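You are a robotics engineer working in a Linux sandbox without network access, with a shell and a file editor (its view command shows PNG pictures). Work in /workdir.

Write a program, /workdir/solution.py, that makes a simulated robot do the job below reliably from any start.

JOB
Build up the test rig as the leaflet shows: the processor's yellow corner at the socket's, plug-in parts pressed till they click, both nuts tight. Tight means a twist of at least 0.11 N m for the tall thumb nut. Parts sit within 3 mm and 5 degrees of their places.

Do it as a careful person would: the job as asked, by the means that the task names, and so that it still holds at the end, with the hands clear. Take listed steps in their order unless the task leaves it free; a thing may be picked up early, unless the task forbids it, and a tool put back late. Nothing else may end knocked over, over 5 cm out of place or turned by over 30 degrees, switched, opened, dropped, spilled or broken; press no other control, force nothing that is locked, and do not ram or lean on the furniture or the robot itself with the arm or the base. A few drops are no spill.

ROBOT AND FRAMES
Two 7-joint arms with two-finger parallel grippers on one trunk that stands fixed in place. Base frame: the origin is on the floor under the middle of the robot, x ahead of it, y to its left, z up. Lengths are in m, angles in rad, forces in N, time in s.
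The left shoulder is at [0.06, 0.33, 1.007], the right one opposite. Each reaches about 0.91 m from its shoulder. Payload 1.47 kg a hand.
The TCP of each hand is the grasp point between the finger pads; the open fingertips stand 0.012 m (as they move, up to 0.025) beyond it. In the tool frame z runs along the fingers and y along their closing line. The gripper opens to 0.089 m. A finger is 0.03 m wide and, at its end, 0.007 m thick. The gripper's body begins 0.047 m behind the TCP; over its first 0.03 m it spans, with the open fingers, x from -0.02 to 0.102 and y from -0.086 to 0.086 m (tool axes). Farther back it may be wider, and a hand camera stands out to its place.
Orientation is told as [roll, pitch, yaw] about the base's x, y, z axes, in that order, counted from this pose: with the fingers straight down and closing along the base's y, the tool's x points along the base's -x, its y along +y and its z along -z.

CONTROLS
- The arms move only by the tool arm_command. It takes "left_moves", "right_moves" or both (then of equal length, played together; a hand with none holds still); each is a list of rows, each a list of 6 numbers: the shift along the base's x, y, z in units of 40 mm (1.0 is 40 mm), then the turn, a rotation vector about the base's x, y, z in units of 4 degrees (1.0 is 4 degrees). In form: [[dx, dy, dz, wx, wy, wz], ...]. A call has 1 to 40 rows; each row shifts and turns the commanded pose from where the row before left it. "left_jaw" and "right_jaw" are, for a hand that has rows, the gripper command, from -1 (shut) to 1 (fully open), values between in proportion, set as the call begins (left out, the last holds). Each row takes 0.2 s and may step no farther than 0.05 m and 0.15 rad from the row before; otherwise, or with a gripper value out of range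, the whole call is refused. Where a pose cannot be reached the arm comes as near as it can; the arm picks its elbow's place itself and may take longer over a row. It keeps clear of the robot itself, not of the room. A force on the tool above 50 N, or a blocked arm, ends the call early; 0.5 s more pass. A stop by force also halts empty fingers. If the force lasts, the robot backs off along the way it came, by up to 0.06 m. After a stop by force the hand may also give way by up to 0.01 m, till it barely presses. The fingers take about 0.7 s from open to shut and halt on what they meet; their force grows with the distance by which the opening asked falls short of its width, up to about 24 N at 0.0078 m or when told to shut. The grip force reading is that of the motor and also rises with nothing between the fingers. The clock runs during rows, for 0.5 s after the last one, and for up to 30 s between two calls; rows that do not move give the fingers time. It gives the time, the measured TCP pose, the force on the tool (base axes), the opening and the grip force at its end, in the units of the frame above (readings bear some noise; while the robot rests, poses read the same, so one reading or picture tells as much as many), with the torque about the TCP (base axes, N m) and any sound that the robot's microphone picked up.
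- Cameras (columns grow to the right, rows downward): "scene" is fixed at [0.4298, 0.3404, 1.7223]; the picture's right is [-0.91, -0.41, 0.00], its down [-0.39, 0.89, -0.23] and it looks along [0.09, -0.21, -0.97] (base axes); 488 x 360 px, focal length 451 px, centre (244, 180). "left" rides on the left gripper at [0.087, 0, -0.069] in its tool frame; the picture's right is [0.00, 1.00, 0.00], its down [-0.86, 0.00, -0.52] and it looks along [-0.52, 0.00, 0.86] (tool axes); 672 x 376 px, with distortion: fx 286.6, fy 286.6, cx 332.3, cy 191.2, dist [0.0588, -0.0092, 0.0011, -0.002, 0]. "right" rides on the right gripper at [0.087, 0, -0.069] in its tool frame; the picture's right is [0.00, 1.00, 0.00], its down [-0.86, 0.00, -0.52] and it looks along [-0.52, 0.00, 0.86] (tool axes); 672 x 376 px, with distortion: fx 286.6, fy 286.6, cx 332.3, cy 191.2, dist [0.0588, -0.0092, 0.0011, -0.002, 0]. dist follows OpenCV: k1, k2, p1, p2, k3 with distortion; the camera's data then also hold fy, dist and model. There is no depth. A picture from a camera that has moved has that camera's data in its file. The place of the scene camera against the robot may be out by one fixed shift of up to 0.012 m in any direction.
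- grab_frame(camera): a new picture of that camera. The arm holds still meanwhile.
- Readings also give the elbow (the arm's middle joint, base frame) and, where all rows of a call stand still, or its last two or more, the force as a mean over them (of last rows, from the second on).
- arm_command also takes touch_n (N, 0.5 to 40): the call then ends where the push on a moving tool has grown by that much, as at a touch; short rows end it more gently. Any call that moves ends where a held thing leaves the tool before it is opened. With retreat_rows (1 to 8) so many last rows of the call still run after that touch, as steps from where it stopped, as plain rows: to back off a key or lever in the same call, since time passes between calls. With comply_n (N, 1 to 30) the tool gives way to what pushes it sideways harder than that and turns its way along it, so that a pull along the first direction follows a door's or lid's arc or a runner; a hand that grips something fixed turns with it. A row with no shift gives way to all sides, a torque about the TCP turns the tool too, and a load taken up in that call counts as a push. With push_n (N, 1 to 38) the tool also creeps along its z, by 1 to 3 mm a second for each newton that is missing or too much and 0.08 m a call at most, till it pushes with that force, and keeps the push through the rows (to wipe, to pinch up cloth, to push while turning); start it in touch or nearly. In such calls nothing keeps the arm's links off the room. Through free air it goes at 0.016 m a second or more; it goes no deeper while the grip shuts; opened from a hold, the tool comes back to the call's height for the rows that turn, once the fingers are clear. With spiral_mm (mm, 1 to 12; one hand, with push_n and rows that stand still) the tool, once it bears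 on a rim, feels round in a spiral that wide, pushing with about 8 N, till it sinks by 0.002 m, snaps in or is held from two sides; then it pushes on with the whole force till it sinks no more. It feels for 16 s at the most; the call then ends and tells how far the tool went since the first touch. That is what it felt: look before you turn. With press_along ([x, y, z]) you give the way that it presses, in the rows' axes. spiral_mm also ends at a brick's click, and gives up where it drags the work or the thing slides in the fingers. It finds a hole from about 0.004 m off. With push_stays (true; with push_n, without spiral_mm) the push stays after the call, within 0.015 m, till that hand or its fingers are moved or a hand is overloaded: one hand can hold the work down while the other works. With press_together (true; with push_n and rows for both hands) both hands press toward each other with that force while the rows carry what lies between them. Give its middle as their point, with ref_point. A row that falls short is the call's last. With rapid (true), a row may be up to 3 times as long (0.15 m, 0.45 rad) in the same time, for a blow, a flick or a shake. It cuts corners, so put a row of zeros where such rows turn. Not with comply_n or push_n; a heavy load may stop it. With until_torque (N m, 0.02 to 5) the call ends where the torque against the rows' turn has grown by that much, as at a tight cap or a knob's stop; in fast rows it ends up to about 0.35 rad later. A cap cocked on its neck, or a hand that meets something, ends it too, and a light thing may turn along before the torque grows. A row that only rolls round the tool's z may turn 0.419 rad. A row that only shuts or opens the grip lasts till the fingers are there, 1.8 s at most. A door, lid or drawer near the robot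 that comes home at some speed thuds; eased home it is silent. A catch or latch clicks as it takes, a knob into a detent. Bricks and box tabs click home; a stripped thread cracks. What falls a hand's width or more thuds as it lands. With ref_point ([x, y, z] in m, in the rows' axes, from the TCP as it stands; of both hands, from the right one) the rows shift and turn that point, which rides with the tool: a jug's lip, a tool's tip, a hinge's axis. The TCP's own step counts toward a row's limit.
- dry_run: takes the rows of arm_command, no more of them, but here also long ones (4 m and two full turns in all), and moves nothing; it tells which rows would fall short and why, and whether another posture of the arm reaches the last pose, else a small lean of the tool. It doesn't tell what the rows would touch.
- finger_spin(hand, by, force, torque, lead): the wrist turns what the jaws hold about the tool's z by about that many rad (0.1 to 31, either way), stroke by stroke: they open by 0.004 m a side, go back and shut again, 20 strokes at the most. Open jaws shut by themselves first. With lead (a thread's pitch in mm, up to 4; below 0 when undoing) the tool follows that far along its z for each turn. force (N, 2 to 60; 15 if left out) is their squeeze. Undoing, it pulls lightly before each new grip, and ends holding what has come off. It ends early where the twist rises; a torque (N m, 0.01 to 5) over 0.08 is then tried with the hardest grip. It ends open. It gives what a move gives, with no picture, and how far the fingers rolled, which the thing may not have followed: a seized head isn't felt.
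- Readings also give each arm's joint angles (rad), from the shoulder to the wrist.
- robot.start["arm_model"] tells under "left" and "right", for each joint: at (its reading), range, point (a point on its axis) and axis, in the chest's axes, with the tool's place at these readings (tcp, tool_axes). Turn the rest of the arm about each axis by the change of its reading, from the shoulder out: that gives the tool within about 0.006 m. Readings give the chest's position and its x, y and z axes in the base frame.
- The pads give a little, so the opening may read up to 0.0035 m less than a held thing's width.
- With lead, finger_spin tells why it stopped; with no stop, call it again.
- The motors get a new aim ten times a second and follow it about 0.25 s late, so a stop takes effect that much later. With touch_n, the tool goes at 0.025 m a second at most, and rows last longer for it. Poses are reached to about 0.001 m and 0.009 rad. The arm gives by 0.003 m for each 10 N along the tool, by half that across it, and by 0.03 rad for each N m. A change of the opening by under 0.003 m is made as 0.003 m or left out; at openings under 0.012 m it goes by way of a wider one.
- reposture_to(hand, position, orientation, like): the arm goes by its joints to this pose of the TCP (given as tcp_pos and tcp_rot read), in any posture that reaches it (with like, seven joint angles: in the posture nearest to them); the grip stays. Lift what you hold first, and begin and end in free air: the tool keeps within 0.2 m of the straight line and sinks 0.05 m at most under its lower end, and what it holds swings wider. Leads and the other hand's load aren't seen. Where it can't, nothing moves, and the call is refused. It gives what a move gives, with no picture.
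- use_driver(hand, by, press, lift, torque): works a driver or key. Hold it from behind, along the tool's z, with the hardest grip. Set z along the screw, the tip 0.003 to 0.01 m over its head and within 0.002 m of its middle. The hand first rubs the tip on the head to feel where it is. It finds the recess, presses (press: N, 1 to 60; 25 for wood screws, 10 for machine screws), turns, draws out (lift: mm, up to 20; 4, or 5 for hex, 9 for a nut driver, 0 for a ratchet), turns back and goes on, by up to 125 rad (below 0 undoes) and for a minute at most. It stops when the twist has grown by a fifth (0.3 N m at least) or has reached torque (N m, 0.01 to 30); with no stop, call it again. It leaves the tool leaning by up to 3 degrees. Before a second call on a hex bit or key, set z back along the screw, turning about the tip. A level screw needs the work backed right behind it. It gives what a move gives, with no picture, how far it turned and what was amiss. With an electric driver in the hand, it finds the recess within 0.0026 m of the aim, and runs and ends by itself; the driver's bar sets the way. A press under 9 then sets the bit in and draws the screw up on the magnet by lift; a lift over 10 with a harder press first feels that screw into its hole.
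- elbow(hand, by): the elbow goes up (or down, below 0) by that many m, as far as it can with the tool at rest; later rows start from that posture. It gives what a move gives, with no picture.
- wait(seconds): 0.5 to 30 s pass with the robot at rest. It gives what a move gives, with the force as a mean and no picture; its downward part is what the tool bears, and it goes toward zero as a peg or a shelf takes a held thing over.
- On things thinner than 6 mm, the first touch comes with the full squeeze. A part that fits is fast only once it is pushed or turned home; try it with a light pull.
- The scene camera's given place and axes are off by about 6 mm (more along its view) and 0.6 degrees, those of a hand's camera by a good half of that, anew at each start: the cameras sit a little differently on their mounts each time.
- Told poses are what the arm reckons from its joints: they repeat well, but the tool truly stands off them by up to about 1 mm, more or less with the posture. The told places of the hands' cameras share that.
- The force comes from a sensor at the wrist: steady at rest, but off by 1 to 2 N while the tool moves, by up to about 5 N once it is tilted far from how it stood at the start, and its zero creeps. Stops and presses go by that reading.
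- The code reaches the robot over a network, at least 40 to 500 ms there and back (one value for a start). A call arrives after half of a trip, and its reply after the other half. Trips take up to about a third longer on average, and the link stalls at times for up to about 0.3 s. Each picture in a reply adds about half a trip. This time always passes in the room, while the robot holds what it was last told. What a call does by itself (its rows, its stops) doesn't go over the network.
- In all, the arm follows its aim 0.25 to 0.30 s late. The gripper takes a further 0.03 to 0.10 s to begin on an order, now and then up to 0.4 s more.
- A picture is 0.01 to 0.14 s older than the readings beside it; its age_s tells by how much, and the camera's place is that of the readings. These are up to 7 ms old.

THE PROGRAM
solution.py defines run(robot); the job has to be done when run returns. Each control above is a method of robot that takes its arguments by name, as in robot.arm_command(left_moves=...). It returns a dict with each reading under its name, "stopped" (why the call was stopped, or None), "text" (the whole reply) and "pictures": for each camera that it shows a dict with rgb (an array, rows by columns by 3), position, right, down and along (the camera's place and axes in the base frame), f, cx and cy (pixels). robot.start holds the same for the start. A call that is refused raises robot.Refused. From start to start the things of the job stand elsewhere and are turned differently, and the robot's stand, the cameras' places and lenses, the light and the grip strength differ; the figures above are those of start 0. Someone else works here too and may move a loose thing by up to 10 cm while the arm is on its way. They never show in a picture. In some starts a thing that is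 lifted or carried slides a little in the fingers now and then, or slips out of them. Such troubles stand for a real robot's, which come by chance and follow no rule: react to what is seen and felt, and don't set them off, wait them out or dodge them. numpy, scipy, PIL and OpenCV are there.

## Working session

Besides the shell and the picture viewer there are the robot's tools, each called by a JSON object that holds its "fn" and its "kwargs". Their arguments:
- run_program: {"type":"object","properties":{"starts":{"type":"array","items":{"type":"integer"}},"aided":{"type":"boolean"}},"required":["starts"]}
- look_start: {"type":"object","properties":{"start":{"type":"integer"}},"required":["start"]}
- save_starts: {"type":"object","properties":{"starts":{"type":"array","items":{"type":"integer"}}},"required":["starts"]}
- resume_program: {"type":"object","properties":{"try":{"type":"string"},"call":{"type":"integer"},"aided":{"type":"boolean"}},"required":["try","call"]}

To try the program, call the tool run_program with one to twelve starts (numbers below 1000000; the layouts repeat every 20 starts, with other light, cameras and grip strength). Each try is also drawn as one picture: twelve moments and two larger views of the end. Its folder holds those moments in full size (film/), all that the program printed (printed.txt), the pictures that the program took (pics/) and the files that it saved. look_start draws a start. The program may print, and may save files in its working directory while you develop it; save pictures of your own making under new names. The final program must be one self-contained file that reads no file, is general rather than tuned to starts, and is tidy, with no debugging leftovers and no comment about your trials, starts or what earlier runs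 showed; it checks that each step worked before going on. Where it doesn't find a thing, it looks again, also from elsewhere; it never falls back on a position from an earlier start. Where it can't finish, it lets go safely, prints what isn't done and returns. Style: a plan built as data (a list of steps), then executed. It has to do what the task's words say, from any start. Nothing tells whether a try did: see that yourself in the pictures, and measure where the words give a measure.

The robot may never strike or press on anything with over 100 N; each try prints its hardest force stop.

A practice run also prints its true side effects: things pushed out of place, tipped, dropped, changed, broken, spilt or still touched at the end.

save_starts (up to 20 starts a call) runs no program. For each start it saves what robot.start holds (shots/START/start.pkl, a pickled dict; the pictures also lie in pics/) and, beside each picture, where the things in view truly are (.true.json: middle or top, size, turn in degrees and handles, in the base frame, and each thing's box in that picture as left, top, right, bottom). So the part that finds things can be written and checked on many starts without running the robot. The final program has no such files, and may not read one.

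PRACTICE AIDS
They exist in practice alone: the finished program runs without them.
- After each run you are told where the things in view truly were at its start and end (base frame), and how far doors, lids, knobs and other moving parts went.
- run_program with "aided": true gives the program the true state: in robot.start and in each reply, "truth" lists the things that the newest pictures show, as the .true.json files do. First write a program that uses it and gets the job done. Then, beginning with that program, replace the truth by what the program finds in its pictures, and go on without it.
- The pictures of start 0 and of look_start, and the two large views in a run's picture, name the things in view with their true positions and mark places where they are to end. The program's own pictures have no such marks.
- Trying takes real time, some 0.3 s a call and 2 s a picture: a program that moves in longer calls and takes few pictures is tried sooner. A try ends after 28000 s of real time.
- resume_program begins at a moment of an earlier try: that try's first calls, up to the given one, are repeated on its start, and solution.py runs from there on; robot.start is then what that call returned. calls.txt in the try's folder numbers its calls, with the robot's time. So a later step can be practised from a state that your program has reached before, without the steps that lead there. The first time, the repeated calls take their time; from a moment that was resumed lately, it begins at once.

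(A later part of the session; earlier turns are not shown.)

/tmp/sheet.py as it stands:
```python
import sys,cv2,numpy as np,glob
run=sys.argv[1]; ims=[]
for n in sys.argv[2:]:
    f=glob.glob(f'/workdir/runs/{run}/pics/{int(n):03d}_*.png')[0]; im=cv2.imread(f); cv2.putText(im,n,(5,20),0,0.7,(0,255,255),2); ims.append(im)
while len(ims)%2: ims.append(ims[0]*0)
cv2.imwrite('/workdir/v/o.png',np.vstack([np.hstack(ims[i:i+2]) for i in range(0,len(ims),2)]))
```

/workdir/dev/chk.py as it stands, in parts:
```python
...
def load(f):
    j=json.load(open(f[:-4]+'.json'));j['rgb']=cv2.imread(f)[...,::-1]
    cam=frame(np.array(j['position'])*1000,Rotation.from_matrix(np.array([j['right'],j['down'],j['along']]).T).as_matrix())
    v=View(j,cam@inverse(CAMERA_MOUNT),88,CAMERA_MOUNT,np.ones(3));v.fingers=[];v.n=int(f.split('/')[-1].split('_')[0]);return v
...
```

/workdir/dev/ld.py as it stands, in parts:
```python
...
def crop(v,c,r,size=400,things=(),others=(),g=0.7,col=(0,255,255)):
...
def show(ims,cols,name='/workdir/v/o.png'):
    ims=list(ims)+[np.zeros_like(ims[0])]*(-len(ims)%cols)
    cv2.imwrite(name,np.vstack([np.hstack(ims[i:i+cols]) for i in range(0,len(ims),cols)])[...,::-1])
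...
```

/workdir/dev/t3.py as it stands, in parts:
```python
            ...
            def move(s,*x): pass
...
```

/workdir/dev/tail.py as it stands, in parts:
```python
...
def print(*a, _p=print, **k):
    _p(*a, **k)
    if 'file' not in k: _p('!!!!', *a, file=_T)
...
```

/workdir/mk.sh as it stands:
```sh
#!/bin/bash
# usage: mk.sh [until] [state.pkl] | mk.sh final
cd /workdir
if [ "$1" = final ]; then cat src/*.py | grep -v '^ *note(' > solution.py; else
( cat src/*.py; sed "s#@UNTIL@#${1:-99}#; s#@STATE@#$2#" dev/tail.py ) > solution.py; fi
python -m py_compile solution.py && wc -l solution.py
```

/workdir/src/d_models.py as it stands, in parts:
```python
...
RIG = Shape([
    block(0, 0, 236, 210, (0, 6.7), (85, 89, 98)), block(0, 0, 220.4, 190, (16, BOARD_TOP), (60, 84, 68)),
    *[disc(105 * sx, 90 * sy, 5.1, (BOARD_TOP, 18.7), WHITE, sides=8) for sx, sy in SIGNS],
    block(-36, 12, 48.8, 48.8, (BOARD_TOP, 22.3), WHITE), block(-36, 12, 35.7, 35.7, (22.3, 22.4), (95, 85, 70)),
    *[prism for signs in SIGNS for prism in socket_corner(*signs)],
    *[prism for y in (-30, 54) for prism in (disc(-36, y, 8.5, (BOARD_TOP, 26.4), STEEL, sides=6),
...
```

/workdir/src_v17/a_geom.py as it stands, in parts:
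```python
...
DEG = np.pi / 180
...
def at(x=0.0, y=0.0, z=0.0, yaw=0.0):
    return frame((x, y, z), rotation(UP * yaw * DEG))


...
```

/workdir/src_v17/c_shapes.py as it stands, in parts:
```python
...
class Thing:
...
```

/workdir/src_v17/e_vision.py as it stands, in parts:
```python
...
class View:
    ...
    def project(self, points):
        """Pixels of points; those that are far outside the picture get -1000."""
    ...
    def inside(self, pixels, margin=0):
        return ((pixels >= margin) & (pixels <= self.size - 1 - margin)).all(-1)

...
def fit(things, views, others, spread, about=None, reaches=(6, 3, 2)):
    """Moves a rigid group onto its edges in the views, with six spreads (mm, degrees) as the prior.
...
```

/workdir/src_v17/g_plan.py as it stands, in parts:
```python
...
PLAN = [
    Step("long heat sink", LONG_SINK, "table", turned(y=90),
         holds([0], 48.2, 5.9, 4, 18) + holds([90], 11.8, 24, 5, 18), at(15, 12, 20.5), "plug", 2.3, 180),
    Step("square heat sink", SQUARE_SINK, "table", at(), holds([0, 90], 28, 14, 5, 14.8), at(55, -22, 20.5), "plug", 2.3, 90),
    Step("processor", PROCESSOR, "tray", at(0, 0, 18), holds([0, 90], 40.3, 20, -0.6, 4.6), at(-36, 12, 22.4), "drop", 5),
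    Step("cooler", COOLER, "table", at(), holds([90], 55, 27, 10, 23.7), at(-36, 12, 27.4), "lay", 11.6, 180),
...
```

```bash
cd /workdir; awk '/==== 2 /,/==== 3 /' runs/042_start37/trace.txt | cut -c1-150 | grep -v ' repo ' | head -40; cp -r src src_v18; ./mk.sh final; cp solution.py /tmp/final_v18.py; python -m pyflakes solution.py 2>&1 | head; grep -n "note(\|_d(" solution.py | head
```

```text
==== 2 processor (call 111)
112 280s arm_ r  [596.1  29.1 876. ] F [0.2 0.5 0.1] w 47.9 
115 pic left ([0.597, 0.03, 0.767], -91.0, 5)
117 pic left ([0.597, 0.03, 0.767], -91.0, 5)
119 pic left ([0.597, 0.03, 0.767], -91.0, 5)
121 pic left ([0.597, 0.03, 0.767], -91.0, 5)
     * locate#0 q0.88 s497691 [597.13  30.41 766.68] tilt 5 10.3s
     fit#1 track rig q0.76 n11477 [ 2.51 -0.8   0.09  0.01  0.02  0.24] 1.3s
     route coax ('l', np.float64(0.1), 'w0.0/0.0', 'g', 'slant', 0, 5, array([ 0., -0., 29.]), array([-0. , -0.1, -1. ])) 0.0s
123 318s arm_ l {'left_jaw': -1.0} [597.   28.3 875.7] F [0.4 0.1 0. ] w 0.0 
124 322s arm_ l {'touch_n': 5} [597.3  28.4 798.3] F [0.5 0.  0.1] w 0.0 
125 324s arm_ l {'touch_n': 2} [597.3  28.1 794.1] F [0.3 0.2 0.6] w 0.0 stopped in row 8 (left hand): the force on the tool changed by as much as was
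126 328s arm_ l {'push_n': 2.5} [596.4  26.4 791.5] F [0.3 1.8 3.5] w 0.0 
127 329s arm_ l  [595.2  25.4 819.4] F [0.3 0.2 0.1] w 0.0 
128 331s arm_ l  [596.1  25.2 875.7] F [ 0.3 -0.1 -0.1] w 0.0 
130 pic left ([0.597, 0.028, 0.765], -91.0, 0)
132 pic left ([0.597, 0.028, 0.765], -91.0, 0)
134 pic left ([0.597, 0.028, 0.765], -91.0, 0)
136 pic left ([0.597, 0.028, 0.765], -91.0, 0)
     * locate#2 q0.95 s612290 [596.8   28.2  765.51] tilt 1 9.6s
     fit#3 track rig q0.75 n11501 [-0.03 -0.09  0.06 -0.12  0.1   0.06] 1.3s
==== 3 cooler (call 136)
2370 solution.py
python3.13: No module named pyflakes
```

{"fn": "run_program", "kwargs": {"starts": [80,81,82,83,84,85,86,87,88,89]}}

```text
start 80: the program ran to its end; ended at 1141 s after 522 calls; force stops 0; side effects: none; picture: runs/043_start80/film.png
truly, at the start (base frame, m): test rig middle [0.565, 0.115, 0.76], turned -90.0 degrees; test processor middle [0.426, -0.039, 0.76], turned -91.0 degrees; processor cooler middle [0.551, -0.089, 0.752], turned 20.0 degrees; memory module middle [0.544, 0.324, 0.765], turned 178.0 degrees; memory module middle [0.586, 0.323, 0.765], turned 178.0 degrees; graphics card middle [0.679, 0.32, 0.783], turned -92.0 degrees; network card middle [0.628, 0.355, 0.778], turned -92.0 degrees; flash drive middle [0.63, 0.274, 0.788], turned -92.0 degrees; round beeper middle [0.446, 0.37, 0.758], turned -92.0 degrees; start module middle [0.443, 0.29, 0.759], turned -92.0 degrees; code display middle [0.494, 0.369, 0.765], turned -92.0 degrees; clock module middle [0.491, 0.289, 0.765], turned -92.0 degrees; square heat sink middle [0.412, 0.15, 0.747], turned -100.0 degrees; long heat sink middle [0.746, -0.027, 0.746], turned 117.0 degrees; tall thumb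 nut middle [0.405, -0.09, 0.764], turned 89.0 degrees; tall thumb nut middle [0.442, -0.126, 0.764], turned 89.0 degrees
truly, at the end (base frame, m): test rig middle [0.564, 0.114, 0.76], turned -90.0 degrees; processor cooler middle [0.528, 0.126, 0.779], turned -90.0 degrees; memory module middle [0.534, 0.03, 0.778], turned -90.0 degrees; memory module middle [0.534, 0.052, 0.778], turned -90.0 degrees; graphics card middle [0.658, 0.127, 0.796], turned -90.0 degrees; network card middle [0.619, 0.164, 0.791], turned -90.0 degrees; flash drive middle [0.63, 0.042, 0.801], turned -90.0 degrees; code display middle [0.466, 0.117, 0.778], turned -90.0 degrees; clock module middle [0.466, 0.078, 0.778], turned -89.0 degrees; square heat sink middle [0.619, 0.093, 0.767], turned 0.0 degrees; long heat sink middle [0.579, 0.126, 0.769], turned 90.0 degrees; tall thumb nut middle [0.528, 0.084, 0.787], turned -18.0 degrees; cooler fan middle [0.528, 0.126, 0.794], turned -90.0 degrees

start 81: the program ran to its end; ended at 1190 s after 510 calls; force stops 0; side effects: none; picture: runs/043_start81/film.png
truly, at the start (base frame, m): test rig middle [0.465, -0.035, 0.76], turned -90.0 degrees; test processor middle [0.31, -0.186, 0.76], turned -92.0 degrees; processor cooler middle [0.407, -0.24, 0.752], turned 102.0 degrees; memory module middle [0.433, 0.181, 0.765], turned -177.0 degrees; memory module middle [0.475, 0.183, 0.765], turned -177.0 degrees; graphics card middle [0.568, 0.187, 0.783], turned -87.0 degrees; network card middle [0.514, 0.218, 0.778], turned -87.0 degrees; flash drive middle [0.522, 0.138, 0.788], turned -87.0 degrees; round beeper middle [0.332, 0.22, 0.758], turned -87.0 degrees; start module middle [0.335, 0.14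, 0.759], turned -87.0 degrees; code display middle [0.379, 0.222, 0.765], turned -87.0 degrees; clock module middle [0.383, 0.142, 0.765], turned -87.0 degrees; square heat sink middle [0.498, -0.213, 0.747], turned 92.0 degrees; long heat sink middle [0.629, -0.093, 0.746], turned 45.0 degrees; tall thumb nut middle [0.288, -0.236, 0.764], turned 88.0 degrees; tall thumb nut middle [0.324, -0.273, 0.764], turned 88.0 degrees
truly, at the end (base frame, m): test rig middle [0.464, -0.035, 0.76], turned -90.0 degrees; processor cooler middle [0.428, -0.022, 0.779], turned -90.0 degrees; memory module middle [0.434, -0.119, 0.778], turned -90.0 degrees; memory module middle [0.434, -0.097, 0.778], turned -90.0 degrees; graphics card middle [0.559, -0.023, 0.796], turned -90.0 degrees; network card middle [0.519, 0.015, 0.791], turned -90.0 degrees; flash drive middle [0.53, -0.108, 0.801], turned -90.0 degrees; round beeper middle [0.368, 0.037, 0.771], turned -90.0 degrees; start module middle [0.368, 0.003, 0.771], turned -91.0 degrees; code display middle [0.367, -0.032, 0.778], turned -90.0 degrees; clock module middle [0.367, -0.071, 0.778], turned -90.0 degrees; square heat sink middle [0.519, -0.057, 0.767], turned 90.0 degrees; long heat sink middle [0.479, -0.023, 0.769], turned 90.0 degrees; tall thumb nut middle [0.428, 0.019, 0.787], turned 105.0 degrees; tall thumb nut middle [0.428, -0.065, 0.787], turned 106.0 degrees; cooler fan middle [0.428, -0.022, 0.794], turned 0.0 degrees

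start 82: the program ran to its end; ended at 1178 s after 518 calls; force stops 0; side effects: none; picture: runs/043_start82/film.png
truly, at the start (base frame, m): test rig middle [0.459, 0.066, 0.76], turned -88.0 degrees; test processor middle [0.307, -0.102, 0.76], turned -86.0 degrees; processor cooler middle [0.497, -0.118, 0.752], turned -115.0 degrees; memory module middle [0.463, 0.286, 0.765], turned -180.0 degrees; memory module middle [0.505, 0.286, 0.765], turned -180.0 degrees; graphics card middle [0.597, 0.286, 0.783], turned -90.0 degrees; network card middle [0.545, 0.319, 0.778], turned -90.0 degrees; flash drive middle [0.55, 0.239, 0.788], turned -90.0 degrees; round beeper middle [0.362, 0.328, 0.758], turned -90.0 degrees; start module middle [0.363, 0.248, 0.759], turned -90.0 degrees; code display middle [0.41, 0.328, 0.765], turned -90.0 degrees; clock module middle [0.411, 0.248, 0.765], turned -90.0 degrees; square heat sink middle [0.639, 0.025, 0.747], turned 44.0 degrees; long heat sink middle [0.694, -0.142, 0.746], turned 102.0 degrees; tall thumb nut middle [0.291, -0.154, 0.764], turned 94.0 degrees; tall thumb nut middle [0.332, -0.187, 0.764], turned 94.0 degrees
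truly, at the end (base frame, m): test rig middle [0.459, 0.066, 0.76], turned -87.0 degrees; processor cooler middle [0.423, 0.077, 0.779], turned -87.0 degrees; memory module middle [0.433, -0.019, 0.778], turned -87.0 degrees; memory module middle [0.432, 0.003, 0.778], turned -87.0 degrees; graphics card middle [0.553, 0.083, 0.796], turned -88.0 degrees; network card middle [0.512, 0.118, 0.791], turned -87.0 degrees; flash drive middle [0.528, -0.004, 0.801], turned -88.0 degrees; round beeper middle [0.36, 0.134, 0.771], turned 93.0 degrees; start module middle [0.361, 0.1, 0.771], turned -87.0 degrees; code display middle [0.361, 0.065, 0.778], turned -88.0 degrees; clock module middle [0.363, 0.026, 0.778], turned -88.0 degrees; square heat sink middle [0.515, 0.047, 0.767], turned -177.0 degrees; long heat sink middle [0.473, 0.079, 0.769], turned 93.0 degrees; tall thumb nut middle [0.421, 0.119, 0.787], turned 112.0 degrees; tall thumb nut middle [0.424, 0.035, 0.787], turned 63.0 degrees; cooler fan middle [0.423, 0.077, 0.794], turned -88.0 degrees

start 83: the program ran to its end; ended at 1131 s after 522 calls; force stops 0; side effects: none; picture: runs/043_start83/film.png
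truly, at the start (base frame, m): test rig middle [0.405, 0.067, 0.76], turned -88.0 degrees; test processor middle [0.27, -0.092, 0.76], turned -90.0 degrees; processor cooler middle [0.378, -0.146, 0.752], turned -105.0 degrees; memory module middle [0.436, 0.276, 0.765], turned -180.0 degrees; memory module middle [0.478, 0.276, 0.765], turned -180.0 degrees; graphics card middle [0.571, 0.276, 0.783], turned -90.0 degrees; network card middle [0.518, 0.309, 0.778], turned -90.0 degrees; flash drive middle [0.523, 0.229, 0.788], turned -90.0 degrees; round beeper middle [0.336, 0.319, 0.758], turned -90.0 degrees; start module middle [0.336, 0.239, 0.759], turned -90.0 degrees; code display middle [0.384, 0.319, 0.765], turned -90.0 degrees; clock module middle [0.384, 0.239, 0.765], turned -90.0 degrees; square heat sink middle [0.595, 0.137, 0.747], turned 3.0 degrees; long heat sink middle [0.602, 0.062, 0.746], turned -114.0 degrees; tall thumb nut middle [0.25, -0.143, 0.764], turned 90.0 degrees; tall thumb nut middle [0.288, -0.179, 0.764], turned 90.0 degrees
truly, at the end (base frame, m): test rig middle [0.405, 0.067, 0.76], turned -88.0 degrees; processor cooler middle [0.368, 0.078, 0.779], turned -88.0 degrees; memory module middle [0.377, -0.018, 0.778], turned -88.0 degrees; memory module middle [0.377, 0.004, 0.778], turned -88.0 degrees; graphics card middle [0.499, 0.083, 0.796], turned -88.0 degrees; network card middle [0.458, 0.119, 0.791], turned -88.0 degrees; flash drive middle [0.473, -0.003, 0.801], turned -88.0 degrees; round beeper middle [0.306, 0.136, 0.771], turned -88.0 degrees; start module middle [0.307, 0.102, 0.771], turned -89.0 degrees; code display middle [0.307, 0.067, 0.778], turned -88.0 degrees; clock module middle [0.308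, 0.028, 0.778], turned -88.0 degrees; square heat sink middle [0.46, 0.047, 0.767], turned 2.0 degrees; long heat sink middle [0.419, 0.08, 0.769], turned -88.0 degrees; tall thumb nut middle [0.367, 0.12, 0.787], turned 107.0 degrees; tall thumb nut middle [0.37, 0.036, 0.787], turned 64.0 degrees; cooler fan middle [0.368, 0.078, 0.794], turned 2.0 degrees

start 84: the program ran to its end; ended at 1394 s after 575 calls; force stops 0; side effects: none; picture: runs/043_start84/film.png
truly, at the start (base frame, m): test rig middle [0.597, 0.076, 0.76], turned -89.0 degrees; test processor middle [0.505, -0.103, 0.76], turned -87.0 degrees; processor cooler middle [0.653, -0.112, 0.752], turned 114.0 degrees; memory module middle [0.63, 0.301, 0.765], turned -179.0 degrees; memory module middle [0.672, 0.302, 0.765], turned -179.0 degrees; graphics card middle [0.764, 0.304, 0.783], turned -89.0 degrees; network card middle [0.711, 0.336, 0.778], turned -89.0 degrees; flash drive middle [0.718, 0.256, 0.788], turned -89.0 degrees; round beeper middle [0.529, 0.342, 0.758], turned -89.0 degrees; start module middle [0.53, 0.262, 0.759], turned -89.0 degrees; code display middle [0.577, 0.343, 0.765], turned -89.0 degrees; clock module middle [0.579, 0.263, 0.765], turned -89.0 degrees; square heat sink middle [0.811, -0.179, 0.747], turned -59.0 degrees; long heat sink middle [0.784, 0.124, 0.746], turned -164.0 degrees; tall thumb nut middle [0.488, -0.155, 0.764], turned 93.0 degrees; tall thumb nut middle [0.528, -0.189, 0.764], turned 93.0 degrees
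truly, at the end (base frame, m): test rig middle [0.596, 0.076, 0.76], turned -89.0 degrees; processor cooler middle [0.561, 0.088, 0.779], turned 91.0 degrees; memory module middle [0.567, -0.008, 0.778], turned -89.0 degrees; memory module middle [0.567, 0.014, 0.778], turned -89.0 degrees; graphics card middle [0.69, 0.089, 0.796], turned -89.0 degrees; network card middle [0.65, 0.126, 0.791], turned -89.0 degrees; flash drive middle [0.663, 0.004, 0.801], turned -89.0 degrees; round beeper middle [0.499, 0.147, 0.771], turned -89.0 degrees; start module middle [0.499, 0.113, 0.771], turned -90.0 degrees; code display middle [0.498, 0.078, 0.778], turned -89.0 degrees; clock module middle [0.499, 0.038, 0.778], turned -88.0 degrees; square heat sink middle [0.651, 0.055, 0.767], turned -89.0 degrees; long heat sink middle [0.611, 0.088, 0.769], turned 91.0 degrees; tall thumb nut middle [0.559, 0.129, 0.787], turned -162.0 degrees; tall thumb nut middle [0.561, 0.045, 0.787], turned -116.0 degrees; cooler fan middle [0.561, 0.088, 0.794], turned -179.0 degrees
long heat sink: it slipped out of the fingers
cooler: the cooler is not where it was

start 85: the program ran to its end; ended at 1394 s after 590 calls; force stops 0; side effects: none; picture: runs/043_start85/film.png
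truly, at the start (base frame, m): test rig middle [0.546, -0.032, 0.76], turned -89.0 degrees; test processor middle [0.443, -0.204, 0.76], turned -93.0 degrees; processor cooler middle [0.535, -0.218, 0.752], turned -91.0 degrees; memory module middle [0.567, 0.181, 0.765], turned 176.0 degrees; memory module middle [0.609, 0.178, 0.765], turned 176.0 degrees; graphics card middle [0.701, 0.172, 0.783], turned -94.0 degrees; network card middle [0.651, 0.209, 0.778], turned -94.0 degrees; flash drive middle [0.65, 0.129, 0.788], turned -94.0 degrees; round beeper middle [0.47, 0.23, 0.758], turned -94.0 degrees; start module middle [0.464, 0.151, 0.759], turned -94.0 degrees; code display middle [0.517, 0.227, 0.765], turned -94.0 degrees; clock module middle [0.513, 0.148, 0.765], turned -94.0 degrees; square heat sink middle [0.702, -0.016, 0.747], turned -15.0 degrees; long heat sink middle [0.715, -0.196, 0.746], turned 51.0 degrees; tall thumb nut middle [0.421, -0.253, 0.764], turned 87.0 degrees; tall thumb nut middle [0.457, -0.291, 0.764], turned 87.0 degrees
truly, at the end (base frame, m): test rig middle [0.546, -0.032, 0.76], turned -89.0 degrees; processor cooler middle [0.511, -0.02, 0.779], turned -89.0 degrees; memory module middle [0.517, -0.116, 0.778], turned -90.0 degrees; memory module middle [0.517, -0.094, 0.778], turned -89.0 degrees; graphics card middle [0.641, -0.019, 0.796], turned -90.0 degrees; network card middle [0.601, 0.018, 0.791], turned -89.0 degrees; flash drive middle [0.613, -0.105, 0.801], turned -89.0 degrees; round beeper middle [0.449, 0.039, 0.771], turned 91.0 degrees; start module middle [0.45, 0.005, 0.771], turned 90.0 degrees; code display middle [0.448, -0.03, 0.778], turned -90.0 degrees; clock module middle [0.449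, -0.069, 0.778], turned -90.0 degrees; square heat sink middle [0.601, -0.054, 0.767], turned -179.0 degrees; long heat sink middle [0.561, -0.02, 0.769], turned 91.0 degrees; tall thumb nut middle [0.51, 0.022, 0.787], turned -58.0 degrees; tall thumb nut middle [0.51, -0.062, 0.787], turned 61.0 degrees; cooler fan middle [0.511, -0.02, 0.794], turned 1.0 degrees
long heat sink: it slipped out of the fingers
first thumb nut: it slipped out of the fingers
network card: it slipped out of the fingers

start 86: the program ran to its end; ended at 1200 s after 516 calls; force stops 0; side effects: none; picture: runs/043_start86/film.png
truly, at the start (base frame, m): test rig middle [0.6, -0.083, 0.76], turned -89.0 degrees; test processor middle [0.42, -0.196, 0.76], turned -88.0 degrees; processor cooler middle [0.52, -0.292, 0.752], turned -98.0 degrees; memory module middle [0.581, 0.143, 0.765], turned 179.0 degrees; memory module middle [0.623, 0.142, 0.765], turned 179.0 degrees; graphics card middle [0.715, 0.14, 0.783], turned -91.0 degrees; network card middle [0.664, 0.174, 0.778], turned -91.0 degrees; flash drive middle [0.667, 0.094, 0.788], turned -91.0 degrees; round beeper middle [0.482, 0.188, 0.758], turned -91.0 degrees; start module middle [0.48, 0.108, 0.759], turned -91.0 degrees; code display middle [0.53, 0.187, 0.765], turned -91.0 degrees; clock module middle [0.528, 0.107, 0.765], turned -91.0 degrees; square heat sink middle [0.729, -0.315, 0.747], turned -70.0 degrees; long heat sink middle [0.732, -0.259, 0.746], turned 153.0 degrees; tall thumb nut middle [0.402, -0.248, 0.764], turned 92.0 degrees; tall thumb nut middle [0.441, -0.282, 0.764], turned 92.0 degrees
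truly, at the end (base frame, m): test rig middle [0.6, -0.083, 0.76], turned -89.0 degrees; processor cooler middle [0.564, -0.071, 0.779], turned 91.0 degrees; memory module middle [0.571, -0.167, 0.778], turned -89.0 degrees; memory module middle [0.571, -0.145, 0.778], turned -89.0 degrees; graphics card middle [0.695, -0.069, 0.796], turned -89.0 degrees; network card middle [0.655, -0.032, 0.791], turned -89.0 degrees; flash drive middle [0.667, -0.155, 0.801], turned -87.0 degrees; round beeper middle [0.503, -0.012, 0.771], turned -89.0 degrees; start module middle [0.504, -0.046, 0.771], turned -90.0 degrees; code display middle [0.502, -0.081, 0.778], turned -89.0 degrees; clock module middle [0.503, -0.12, 0.778], turned -89.0 degrees; square heat sink middle [0.656, -0.104, 0.767], turned 1.0 degrees; long heat sink middle [0.615, -0.071, 0.769], turned -89.0 degrees; tall thumb nut middle [0.564, -0.029, 0.787], turned -163.0 degrees; tall thumb nut middle [0.565, -0.113, 0.787], turned -149.0 degrees; cooler fan middle [0.564, -0.071, 0.794], turned 1.0 degrees

start 87: the program ran to its end; ended at 1169 s after 513 calls; force stops 0; side effects: none; picture: runs/043_start87/film.png
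truly, at the start (base frame, m): test rig middle [0.587, 0.063, 0.76], turned -90.0 degrees; test processor middle [0.458, -0.098, 0.76], turned -82.0 degrees; processor cooler middle [0.584, -0.136, 0.752], turned -84.0 degrees; memory module middle [0.633, 0.282, 0.765], turned -174.0 degrees; memory module middle [0.675, 0.286, 0.765], turned -174.0 degrees; graphics card middle [0.767, 0.296, 0.783], turned -84.0 degrees; network card middle [0.711, 0.324, 0.778], turned -84.0 degrees; flash drive middle [0.724, 0.244, 0.788], turned -84.0 degrees; round beeper middle [0.529, 0.314, 0.758], turned -84.0 degrees; start module middle [0.537, 0.235, 0.759], turned -84.0 degrees; code display middle [0.576, 0.319, 0.765], turned -84.0 degrees; clock module middle [0.585, 0.24, 0.765], turned -84.0 degrees; square heat sink middle [0.789, -0.042, 0.747], turned 94.0 degrees; long heat sink middle [0.733, -0.155, 0.746], turned 5.0 degrees; tall thumb nut middle [0.445, -0.152, 0.764], turned 98.0 degrees; tall thumb nut middle [0.487, -0.182, 0.764], turned 97.0 degrees
truly, at the end (base frame, m): test rig middle [0.587, 0.062, 0.76], turned -90.0 degrees; processor cooler middle [0.551, 0.074, 0.779], turned -89.0 degrees; memory module middle [0.558, -0.022, 0.778], turned -90.0 degrees; memory module middle [0.558, 0.0, 0.778], turned -90.0 degrees; graphics card middle [0.681, 0.075, 0.796], turned -90.0 degrees; network card middle [0.642, 0.112, 0.791], turned -89.0 degrees; flash drive middle [0.654, -0.01, 0.801], turned -90.0 degrees; round beeper middle [0.491, 0.134, 0.771], turned -89.0 degrees; start module middle [0.491, 0.1, 0.771], turned -90.0 degrees; code display middle [0.489, 0.064, 0.778], turned -90.0 degrees; clock module middle [0.49, 0.025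, 0.778], turned -90.0 degrees; square heat sink middle [0.642, 0.041, 0.767], turned 91.0 degrees; long heat sink middle [0.602, 0.074, 0.769], turned 90.0 degrees; tall thumb nut middle [0.551, 0.116, 0.787], turned -114.0 degrees; tall thumb nut middle [0.551, 0.032, 0.787], turned -73.0 degrees; cooler fan middle [0.551, 0.074, 0.794], turned 0.0 degrees

start 88: the program ran to its end; ended at 1122 s after 536 calls; force stops 0; side effects: none; picture: runs/043_start88/film.png
truly, at the start (base frame, m): test rig middle [0.42, -0.032, 0.76], turned -89.0 degrees; test processor middle [0.329, -0.199, 0.76], turned -100.0 degrees; processor cooler middle [0.451, -0.222, 0.752], turned -18.0 degrees; memory module middle [0.408, 0.191, 0.765], turned 177.0 degrees; memory module middle [0.45, 0.189, 0.765], turned 177.0 degrees; graphics card middle [0.542, 0.185, 0.783], turned -93.0 degrees; network card middle [0.492, 0.221, 0.778], turned -93.0 degrees; flash drive middle [0.492, 0.14, 0.788], turned -93.0 degrees; round beeper middle [0.31, 0.239, 0.758], turned -93.0 degrees; start module middle [0.306, 0.159, 0.759], turned -93.0 degrees; code display middle [0.358, 0.237, 0.765], turned -93.0 degrees; clock module middle [0.354, 0.157, 0.765], turned -93.0 degrees; square heat sink middle [0.575, -0.203, 0.747], turned -124.0 degrees; long heat sink middle [0.583, -0.019, 0.746], turned 95.0 degrees; tall thumb nut middle [0.3, -0.246, 0.764], turned 80.0 degrees; tall thumb nut middle [0.331, -0.288, 0.764], turned 80.0 degrees
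truly, at the end (base frame, m): test rig middle [0.419, -0.033, 0.76], turned -89.0 degrees; processor cooler middle [0.383, -0.021, 0.779], turned 91.0 degrees; memory module middle [0.391, -0.117, 0.778], turned -89.0 degrees; memory module middle [0.391, -0.095, 0.778], turned -89.0 degrees; graphics card middle [0.513, -0.019, 0.796], turned -89.0 degrees; network card middle [0.473, 0.018, 0.791], turned -89.0 degrees; flash drive middle [0.487, -0.104, 0.801], turned -89.0 degrees; round beeper middle [0.322, 0.037, 0.771], turned 91.0 degrees; start module middle [0.323, 0.003, 0.771], turned 91.0 degrees; code display middle [0.321, -0.032, 0.778], turned -89.0 degrees; clock module middle [0.322, -0.071, 0.778], turned -89.0 degrees; square heat sink middle [0.475, -0.054, 0.767], turned -89.0 degrees; long heat sink middle [0.434, -0.02, 0.769], turned 91.0 degrees; tall thumb nut middle [0.382, 0.021, 0.787], turned 67.0 degrees; tall thumb nut middle [0.384, -0.063, 0.787], turned 66.0 degrees; cooler fan middle [0.383, -0.021, 0.794], turned 91.0 degrees
cooler: the cooler is not where it was

start 89: the program ran to its end; ended at 1145 s after 526 calls; force stops 0; side effects: none; picture: runs/043_start89/film.png
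truly, at the start (base frame, m): test rig middle [0.417, 0.07, 0.76], turned -91.0 degrees; test processor middle [0.283, -0.087, 0.76], turned -90.0 degrees; processor cooler middle [0.392, -0.155, 0.752], turned -93.0 degrees; memory module middle [0.43, 0.286, 0.765], turned -177.0 degrees; memory module middle [0.472, 0.288, 0.765], turned -177.0 degrees; graphics card middle [0.564, 0.293, 0.783], turned -87.0 degrees; network card middle [0.51, 0.324, 0.778], turned -87.0 degrees; flash drive middle [0.519, 0.244, 0.788], turned -87.0 degrees; round beeper middle [0.328, 0.324, 0.758], turned -87.0 degrees; start module middle [0.332, 0.244, 0.759], turned -87.0 degrees; code display middle [0.375, 0.326, 0.765], turned -87.0 degrees; clock module middle [0.38, 0.246, 0.765], turned -87.0 degrees; square heat sink middle [0.258, 0.045, 0.747], turned 30.0 degrees; long heat sink middle [0.365, -0.071, 0.746], turned 16.0 degrees; tall thumb nut middle [0.263, -0.138, 0.764], turned 90.0 degrees; tall thumb nut middle [0.301, -0.174, 0.764], turned 90.0 degrees
truly, at the end (base frame, m): test rig middle [0.417, 0.07, 0.76], turned -91.0 degrees; processor cooler middle [0.382, 0.083, 0.779], turned 89.0 degrees; memory module middle [0.386, -0.013, 0.778], turned -91.0 degrees; memory module middle [0.386, 0.009, 0.778], turned -91.0 degrees; graphics card middle [0.512, 0.081, 0.796], turned -91.0 degrees; network card middle [0.473, 0.119, 0.791], turned -91.0 degrees; flash drive middle [0.482, -0.004, 0.801], turned -91.0 degrees; round beeper middle [0.322, 0.143, 0.771], turned -91.0 degrees; start module middle [0.322, 0.109, 0.771], turned -91.0 degrees; code display middle [0.32, 0.075, 0.778], turned -91.0 degrees; clock module middle [0.319, 0.036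, 0.778], turned -91.0 degrees; square heat sink middle [0.472, 0.047, 0.767], turned 179.0 degrees; long heat sink middle [0.432, 0.082, 0.769], turned -90.0 degrees; tall thumb nut middle [0.382, 0.125, 0.787], turned 106.0 degrees; tall thumb nut middle [0.381, 0.041, 0.787], turned 109.0 degrees; cooler fan middle [0.382, 0.083, 0.794], turned 179.0 degrees
square heat sink: the square heat sink is not where it was
```

```bash
cd /workdir; cat dev/chk.py; cat dev/sheet.py; ls runs/043_start80/film | tail -4; grep grab_frame runs/043_start80/calls.txt | tail -3; python dev/chk.py 043 80:565,115,-90 81:465,-35,-90 82:459,66,-88 83:405,67,-88 84:597,76,-89 85:546,-32,-89 86:600,-83,-89 87:587,63,-90 88:420,-32,-89 89:417,70,-91
```

```text
import os;os.environ['OMP_NUM_THREADS']='1';os.environ['OPENBLAS_NUM_THREADS']='1'
exec(open('/workdir/dev/ld.py').read())
import json,multiprocessing as mp
cv2.setNumThreads(1)
# chk.py RUN start:x,y,yaw ...   shows the socket in the last picture in which the processor is seen there, and the near row at the end
def load(f):
    j=json.load(open(f[:-4]+'.json'));j['rgb']=cv2.imread(f)[...,::-1]
    cam=frame(np.array(j['position'])*1000,Rotation.from_matrix(np.array([j['right'],j['down'],j['along']]).T).as_matrix())
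    v=View(j,cam@inverse(CAMERA_MOUNT),88,CAMERA_MOUNT,np.ones(3));v.fingers=[];v.n=int(f.split('/')[-1].split('_')[0]);return v
def job(a):
    s,r=a.split(':');x,y,yaw=map(float,r.split(','));R=at(x,y,740,yaw+90)
    fs=sorted([f for f in glob.glob(f'/workdir/runs/{sys.argv[1]}_start{s}/pics/*.png') if 'scene' not in f],key=lambda p:int(p.split('/')[-1].split('_')[0]))
    best=None;row=None
    for f in fs:
        v=load(f);c=apply(R,(-36,12,25));d=length(v.pose[:3,3]-c)
        if d<260 and v.inside(v.project(c),40):
            rig=Thing('rig',RIG,R);seen=fit([rig],[v],[],(6,6,3,1,1,2),R,(12,5,2));seen.move([rig])
            P=Thing('p',PROCESSOR,rig.pose@PLAN[2].seat);q=fit([P],[v],[rig],(1,1,1,2,2,2))
            if q.quality>0.85 and q.count>60: best=(v,P.middle,q)
        c=apply(R,(-96,55,35));d=length(v.pose[:3,3]-c);p=v.project(c)
        if d<300 and v.inside(p,50) and (p[1]<190 or abs(p[0]-332)>150): row=(v,c)
    out=[crop(best[0],best[1],38,220) if best else np.zeros((220,220,3),np.uint8),crop(row[0],row[1],45,220)]
    cv2.putText(out[0],s,(3,212),0,0.6,(255,255,0),2)
    return out,(s,best and (round(best[2].quality,2),np.r_[best[2].change[:3],best[2].change[3:]/DEG].round(1)))
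with mp.Pool(2) as P: o=P.map(job,sys.argv[2:],1)
for _,t in o: print(t)
show([i for I,_ in o for i in I],6)
# usage: sheet.py RUN call call ... (calls of grab_frame) -> v/o.png
import sys,cv2,numpy as np,glob,json
run=sys.argv[1]; ims=[]
calls=[int(l.split()[0]) for l in open(f'/workdir/runs/{run}/calls.txt') if 'grab_frame' in l]
F=sorted(glob.glob(f'/workdir/runs/{run}/pics/*.png'),key=lambda f:int(f.split('/')[-1].split('_')[0]))
F=[f for f in F if not f.split('/')[-1].startswith('000')]
print(len(calls),len(F))
for n in sys.argv[2:]:
    f=F[calls.index(int(n))]; im=cv2.imread(f); cv2.putText(im,n,(5,20),0,0.7,(0,255,255),2); ims.append(im)
    print(n,f.split('/')[-1],np.round(json.load(open(f[:-3]+'json')).get('position'),3))
while len(ims)%2: ims.append(ims[0]*0)
cv2.imwrite('/workdir/v/o.png',np.vstack([np.hstack(ims[i:i+2]) for i in range(0,len(ims),2)]))
08_629s.png
09_795s.png
10_1041s.png
11_1141s.png
511 1125.8 s grab_frame
513 1128.0 s grab_frame
520 1138.2 s grab_frame
('80', (0.95, array([-0.3, -0.1,  0.1, -0.7,  0.6, -0. ])))
('81', (0.97, array([-0.1, -0.2,  0.1,  0.2, -0.5, -0.3])))
('82', (0.99, array([-0.4, -0.4,  0.1, -0.1, -0.4,  0. ])))
('83', (0.96, array([-0.1, -0.1, -0.1, -0.6,  0.7,  0. ])))
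('84', (0.97, array([ 0.1, -0.2,  0.3, -0.6,  0.2,  0.1])))
('85', (0.98, array([-0.2, -0.3,  0.3, -0.6,  0.3, -0.3])))
('86', (0.96, array([ 0.5,  0.1,  0.9, -0.2,  0.2, -0.1])))
('87', (0.96, array([-0.1,  0. ,  0.7, -0.8,  0.2,  0.1])))
('88', (0.95, array([ 0.3,  0. ,  0.6, -0.8,  0.4,  0.1])))
('89', (0.98, array([ 0.1, -0.3, -0.2, -0.6,  0.4, -0.4])))
```

View /workdir/v/o.png

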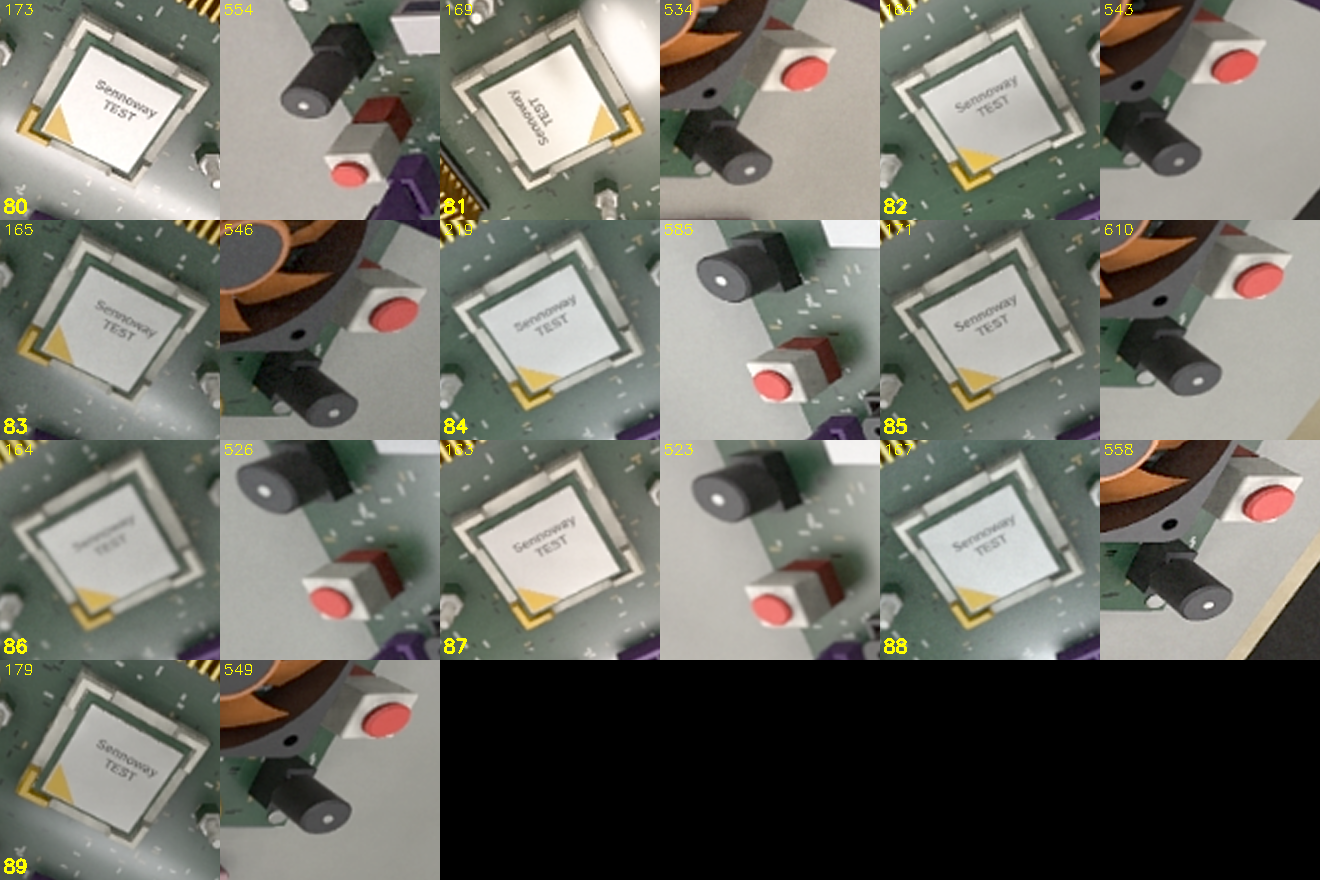

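View /workdir/runs/043_start80/film.png

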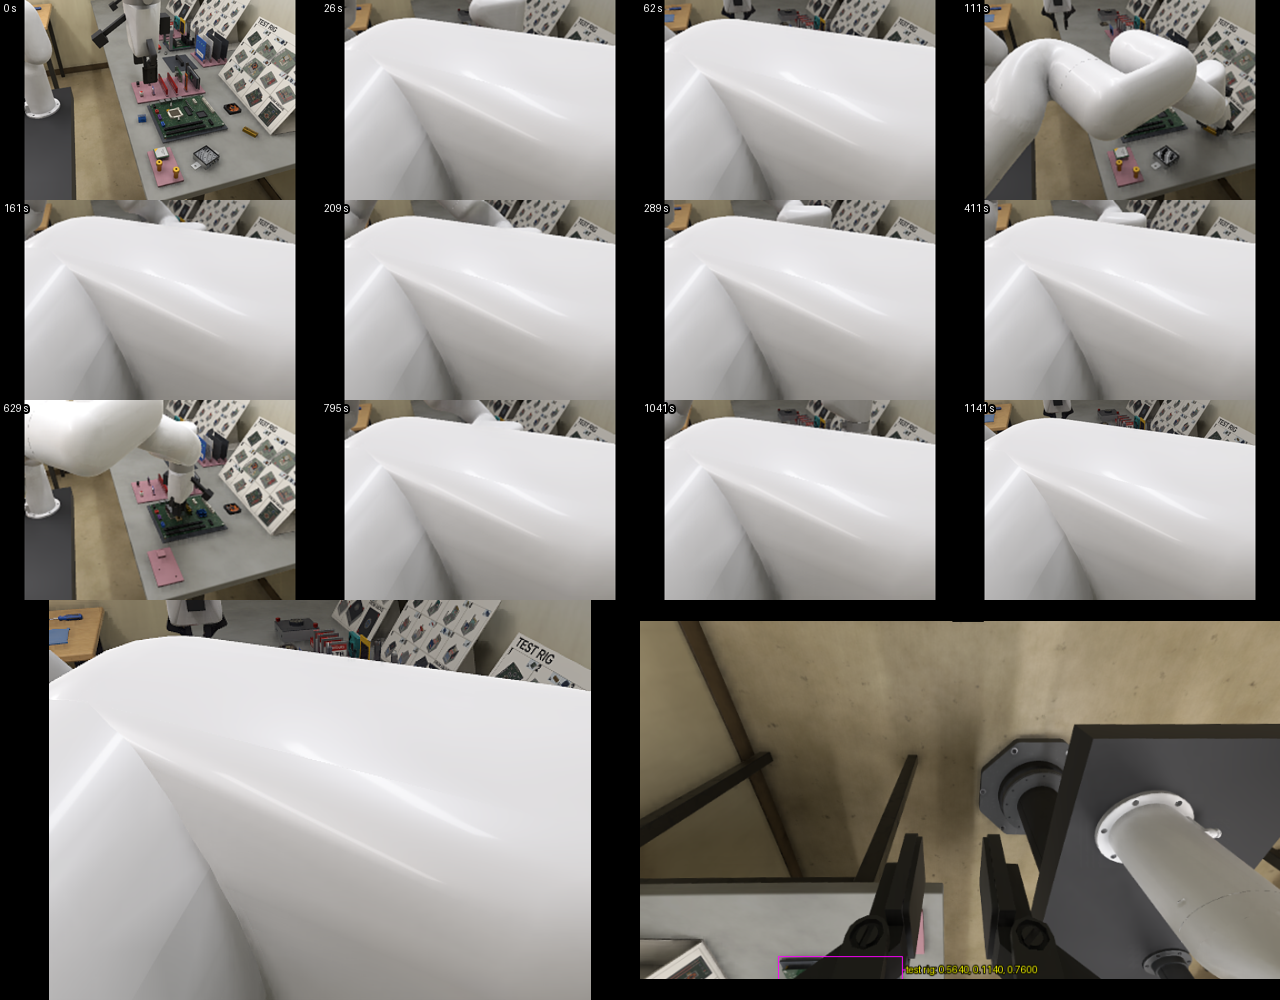

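```bash
cd /workdir; cat > dev/t4.py <<'EOF'
exec(open('/workdir/dev/chk.py').read().split('def job')[0])
run,x,y,yaw=sys.argv[1],*map(float,sys.argv[2:5]);R=at(x,y,740,yaw+90)
fs=sorted([f for f in glob.glob(f'/workdir/runs/{run}/pics/*.png') if 'scene' not in f],key=lambda p:int(p.split('/')[-1].split('_')[0]))[-14:]
out=[]
for k in (4,5,11,12):
    for f in fs[::-1]:
        v=load(f);T=[Thing('rig',RIG,R)]+[Thing(s.name,s.shape,R@s.seat) for s in PLAN[:13]];P=T[1+k];p=v.project(P.middle)
        if not(v.inside(p,40) and (p[1]<200 or abs(p[0]-332)>150)): continue
        fit([t for t in T if t is not P],[v],[P],(6,6,3,1,1,2),R,(12,5,2)).move(T)
        q=fit([P],[v],[t for t in T if t is not P],(2,2,2,3,3,3))
        if q.count>50 and q.quality>0.6:
            print(P.name,v.n,'of',fs[-1].split('/')[-1],round(q.quality,2),q.count,np.r_[q.change[:3],q.change[3:]/DEG].round(1));out.append(crop(v,P.middle,40,300,[P],[t for t in T if t is not P]));break
show(out,4)
EOF
python dev/t4.py 043_start80 564 114 -90; grep -c finger_spin runs/043_start8*/calls.txt | tr '\n' ' '; sed -n '1,3p' runs/043_start80/calls.txt
```

```text
first thumb nut 546 of 571_left.png 0.75 164 [-0.9 -0.5 -1.4  1.4 -2.4 -0.9]
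second thumb nut 571 of 571_left.png 0.79 165 [ 0.  -0.2 -0.1  0.9 -0.2 -0.7]
start module 554 of 571_left.png 0.98 137 [-0.7 -1.2 -1.9 -2.6  0.4  0.1]
beeper 554 of 571_left.png 0.99 86 [ 0.4  0.7 -0.6 -0.2  0.3  0.1]
runs/043_start80/calls.txt:10 runs/043_start81/calls.txt:10 runs/043_start82/calls.txt:10 runs/043_start83/calls.txt:10 runs/043_start84/calls.txt:10 runs/043_start85/calls.txt:10 runs/043_start86/calls.txt:10 runs/043_start87/calls.txt:10 runs/043_start88/calls.txt:10 runs/043_start89/calls.txt:10 1 4.7 s reposture_to
2 8.0 s reposture_to
3 9.4 s arm_command
```

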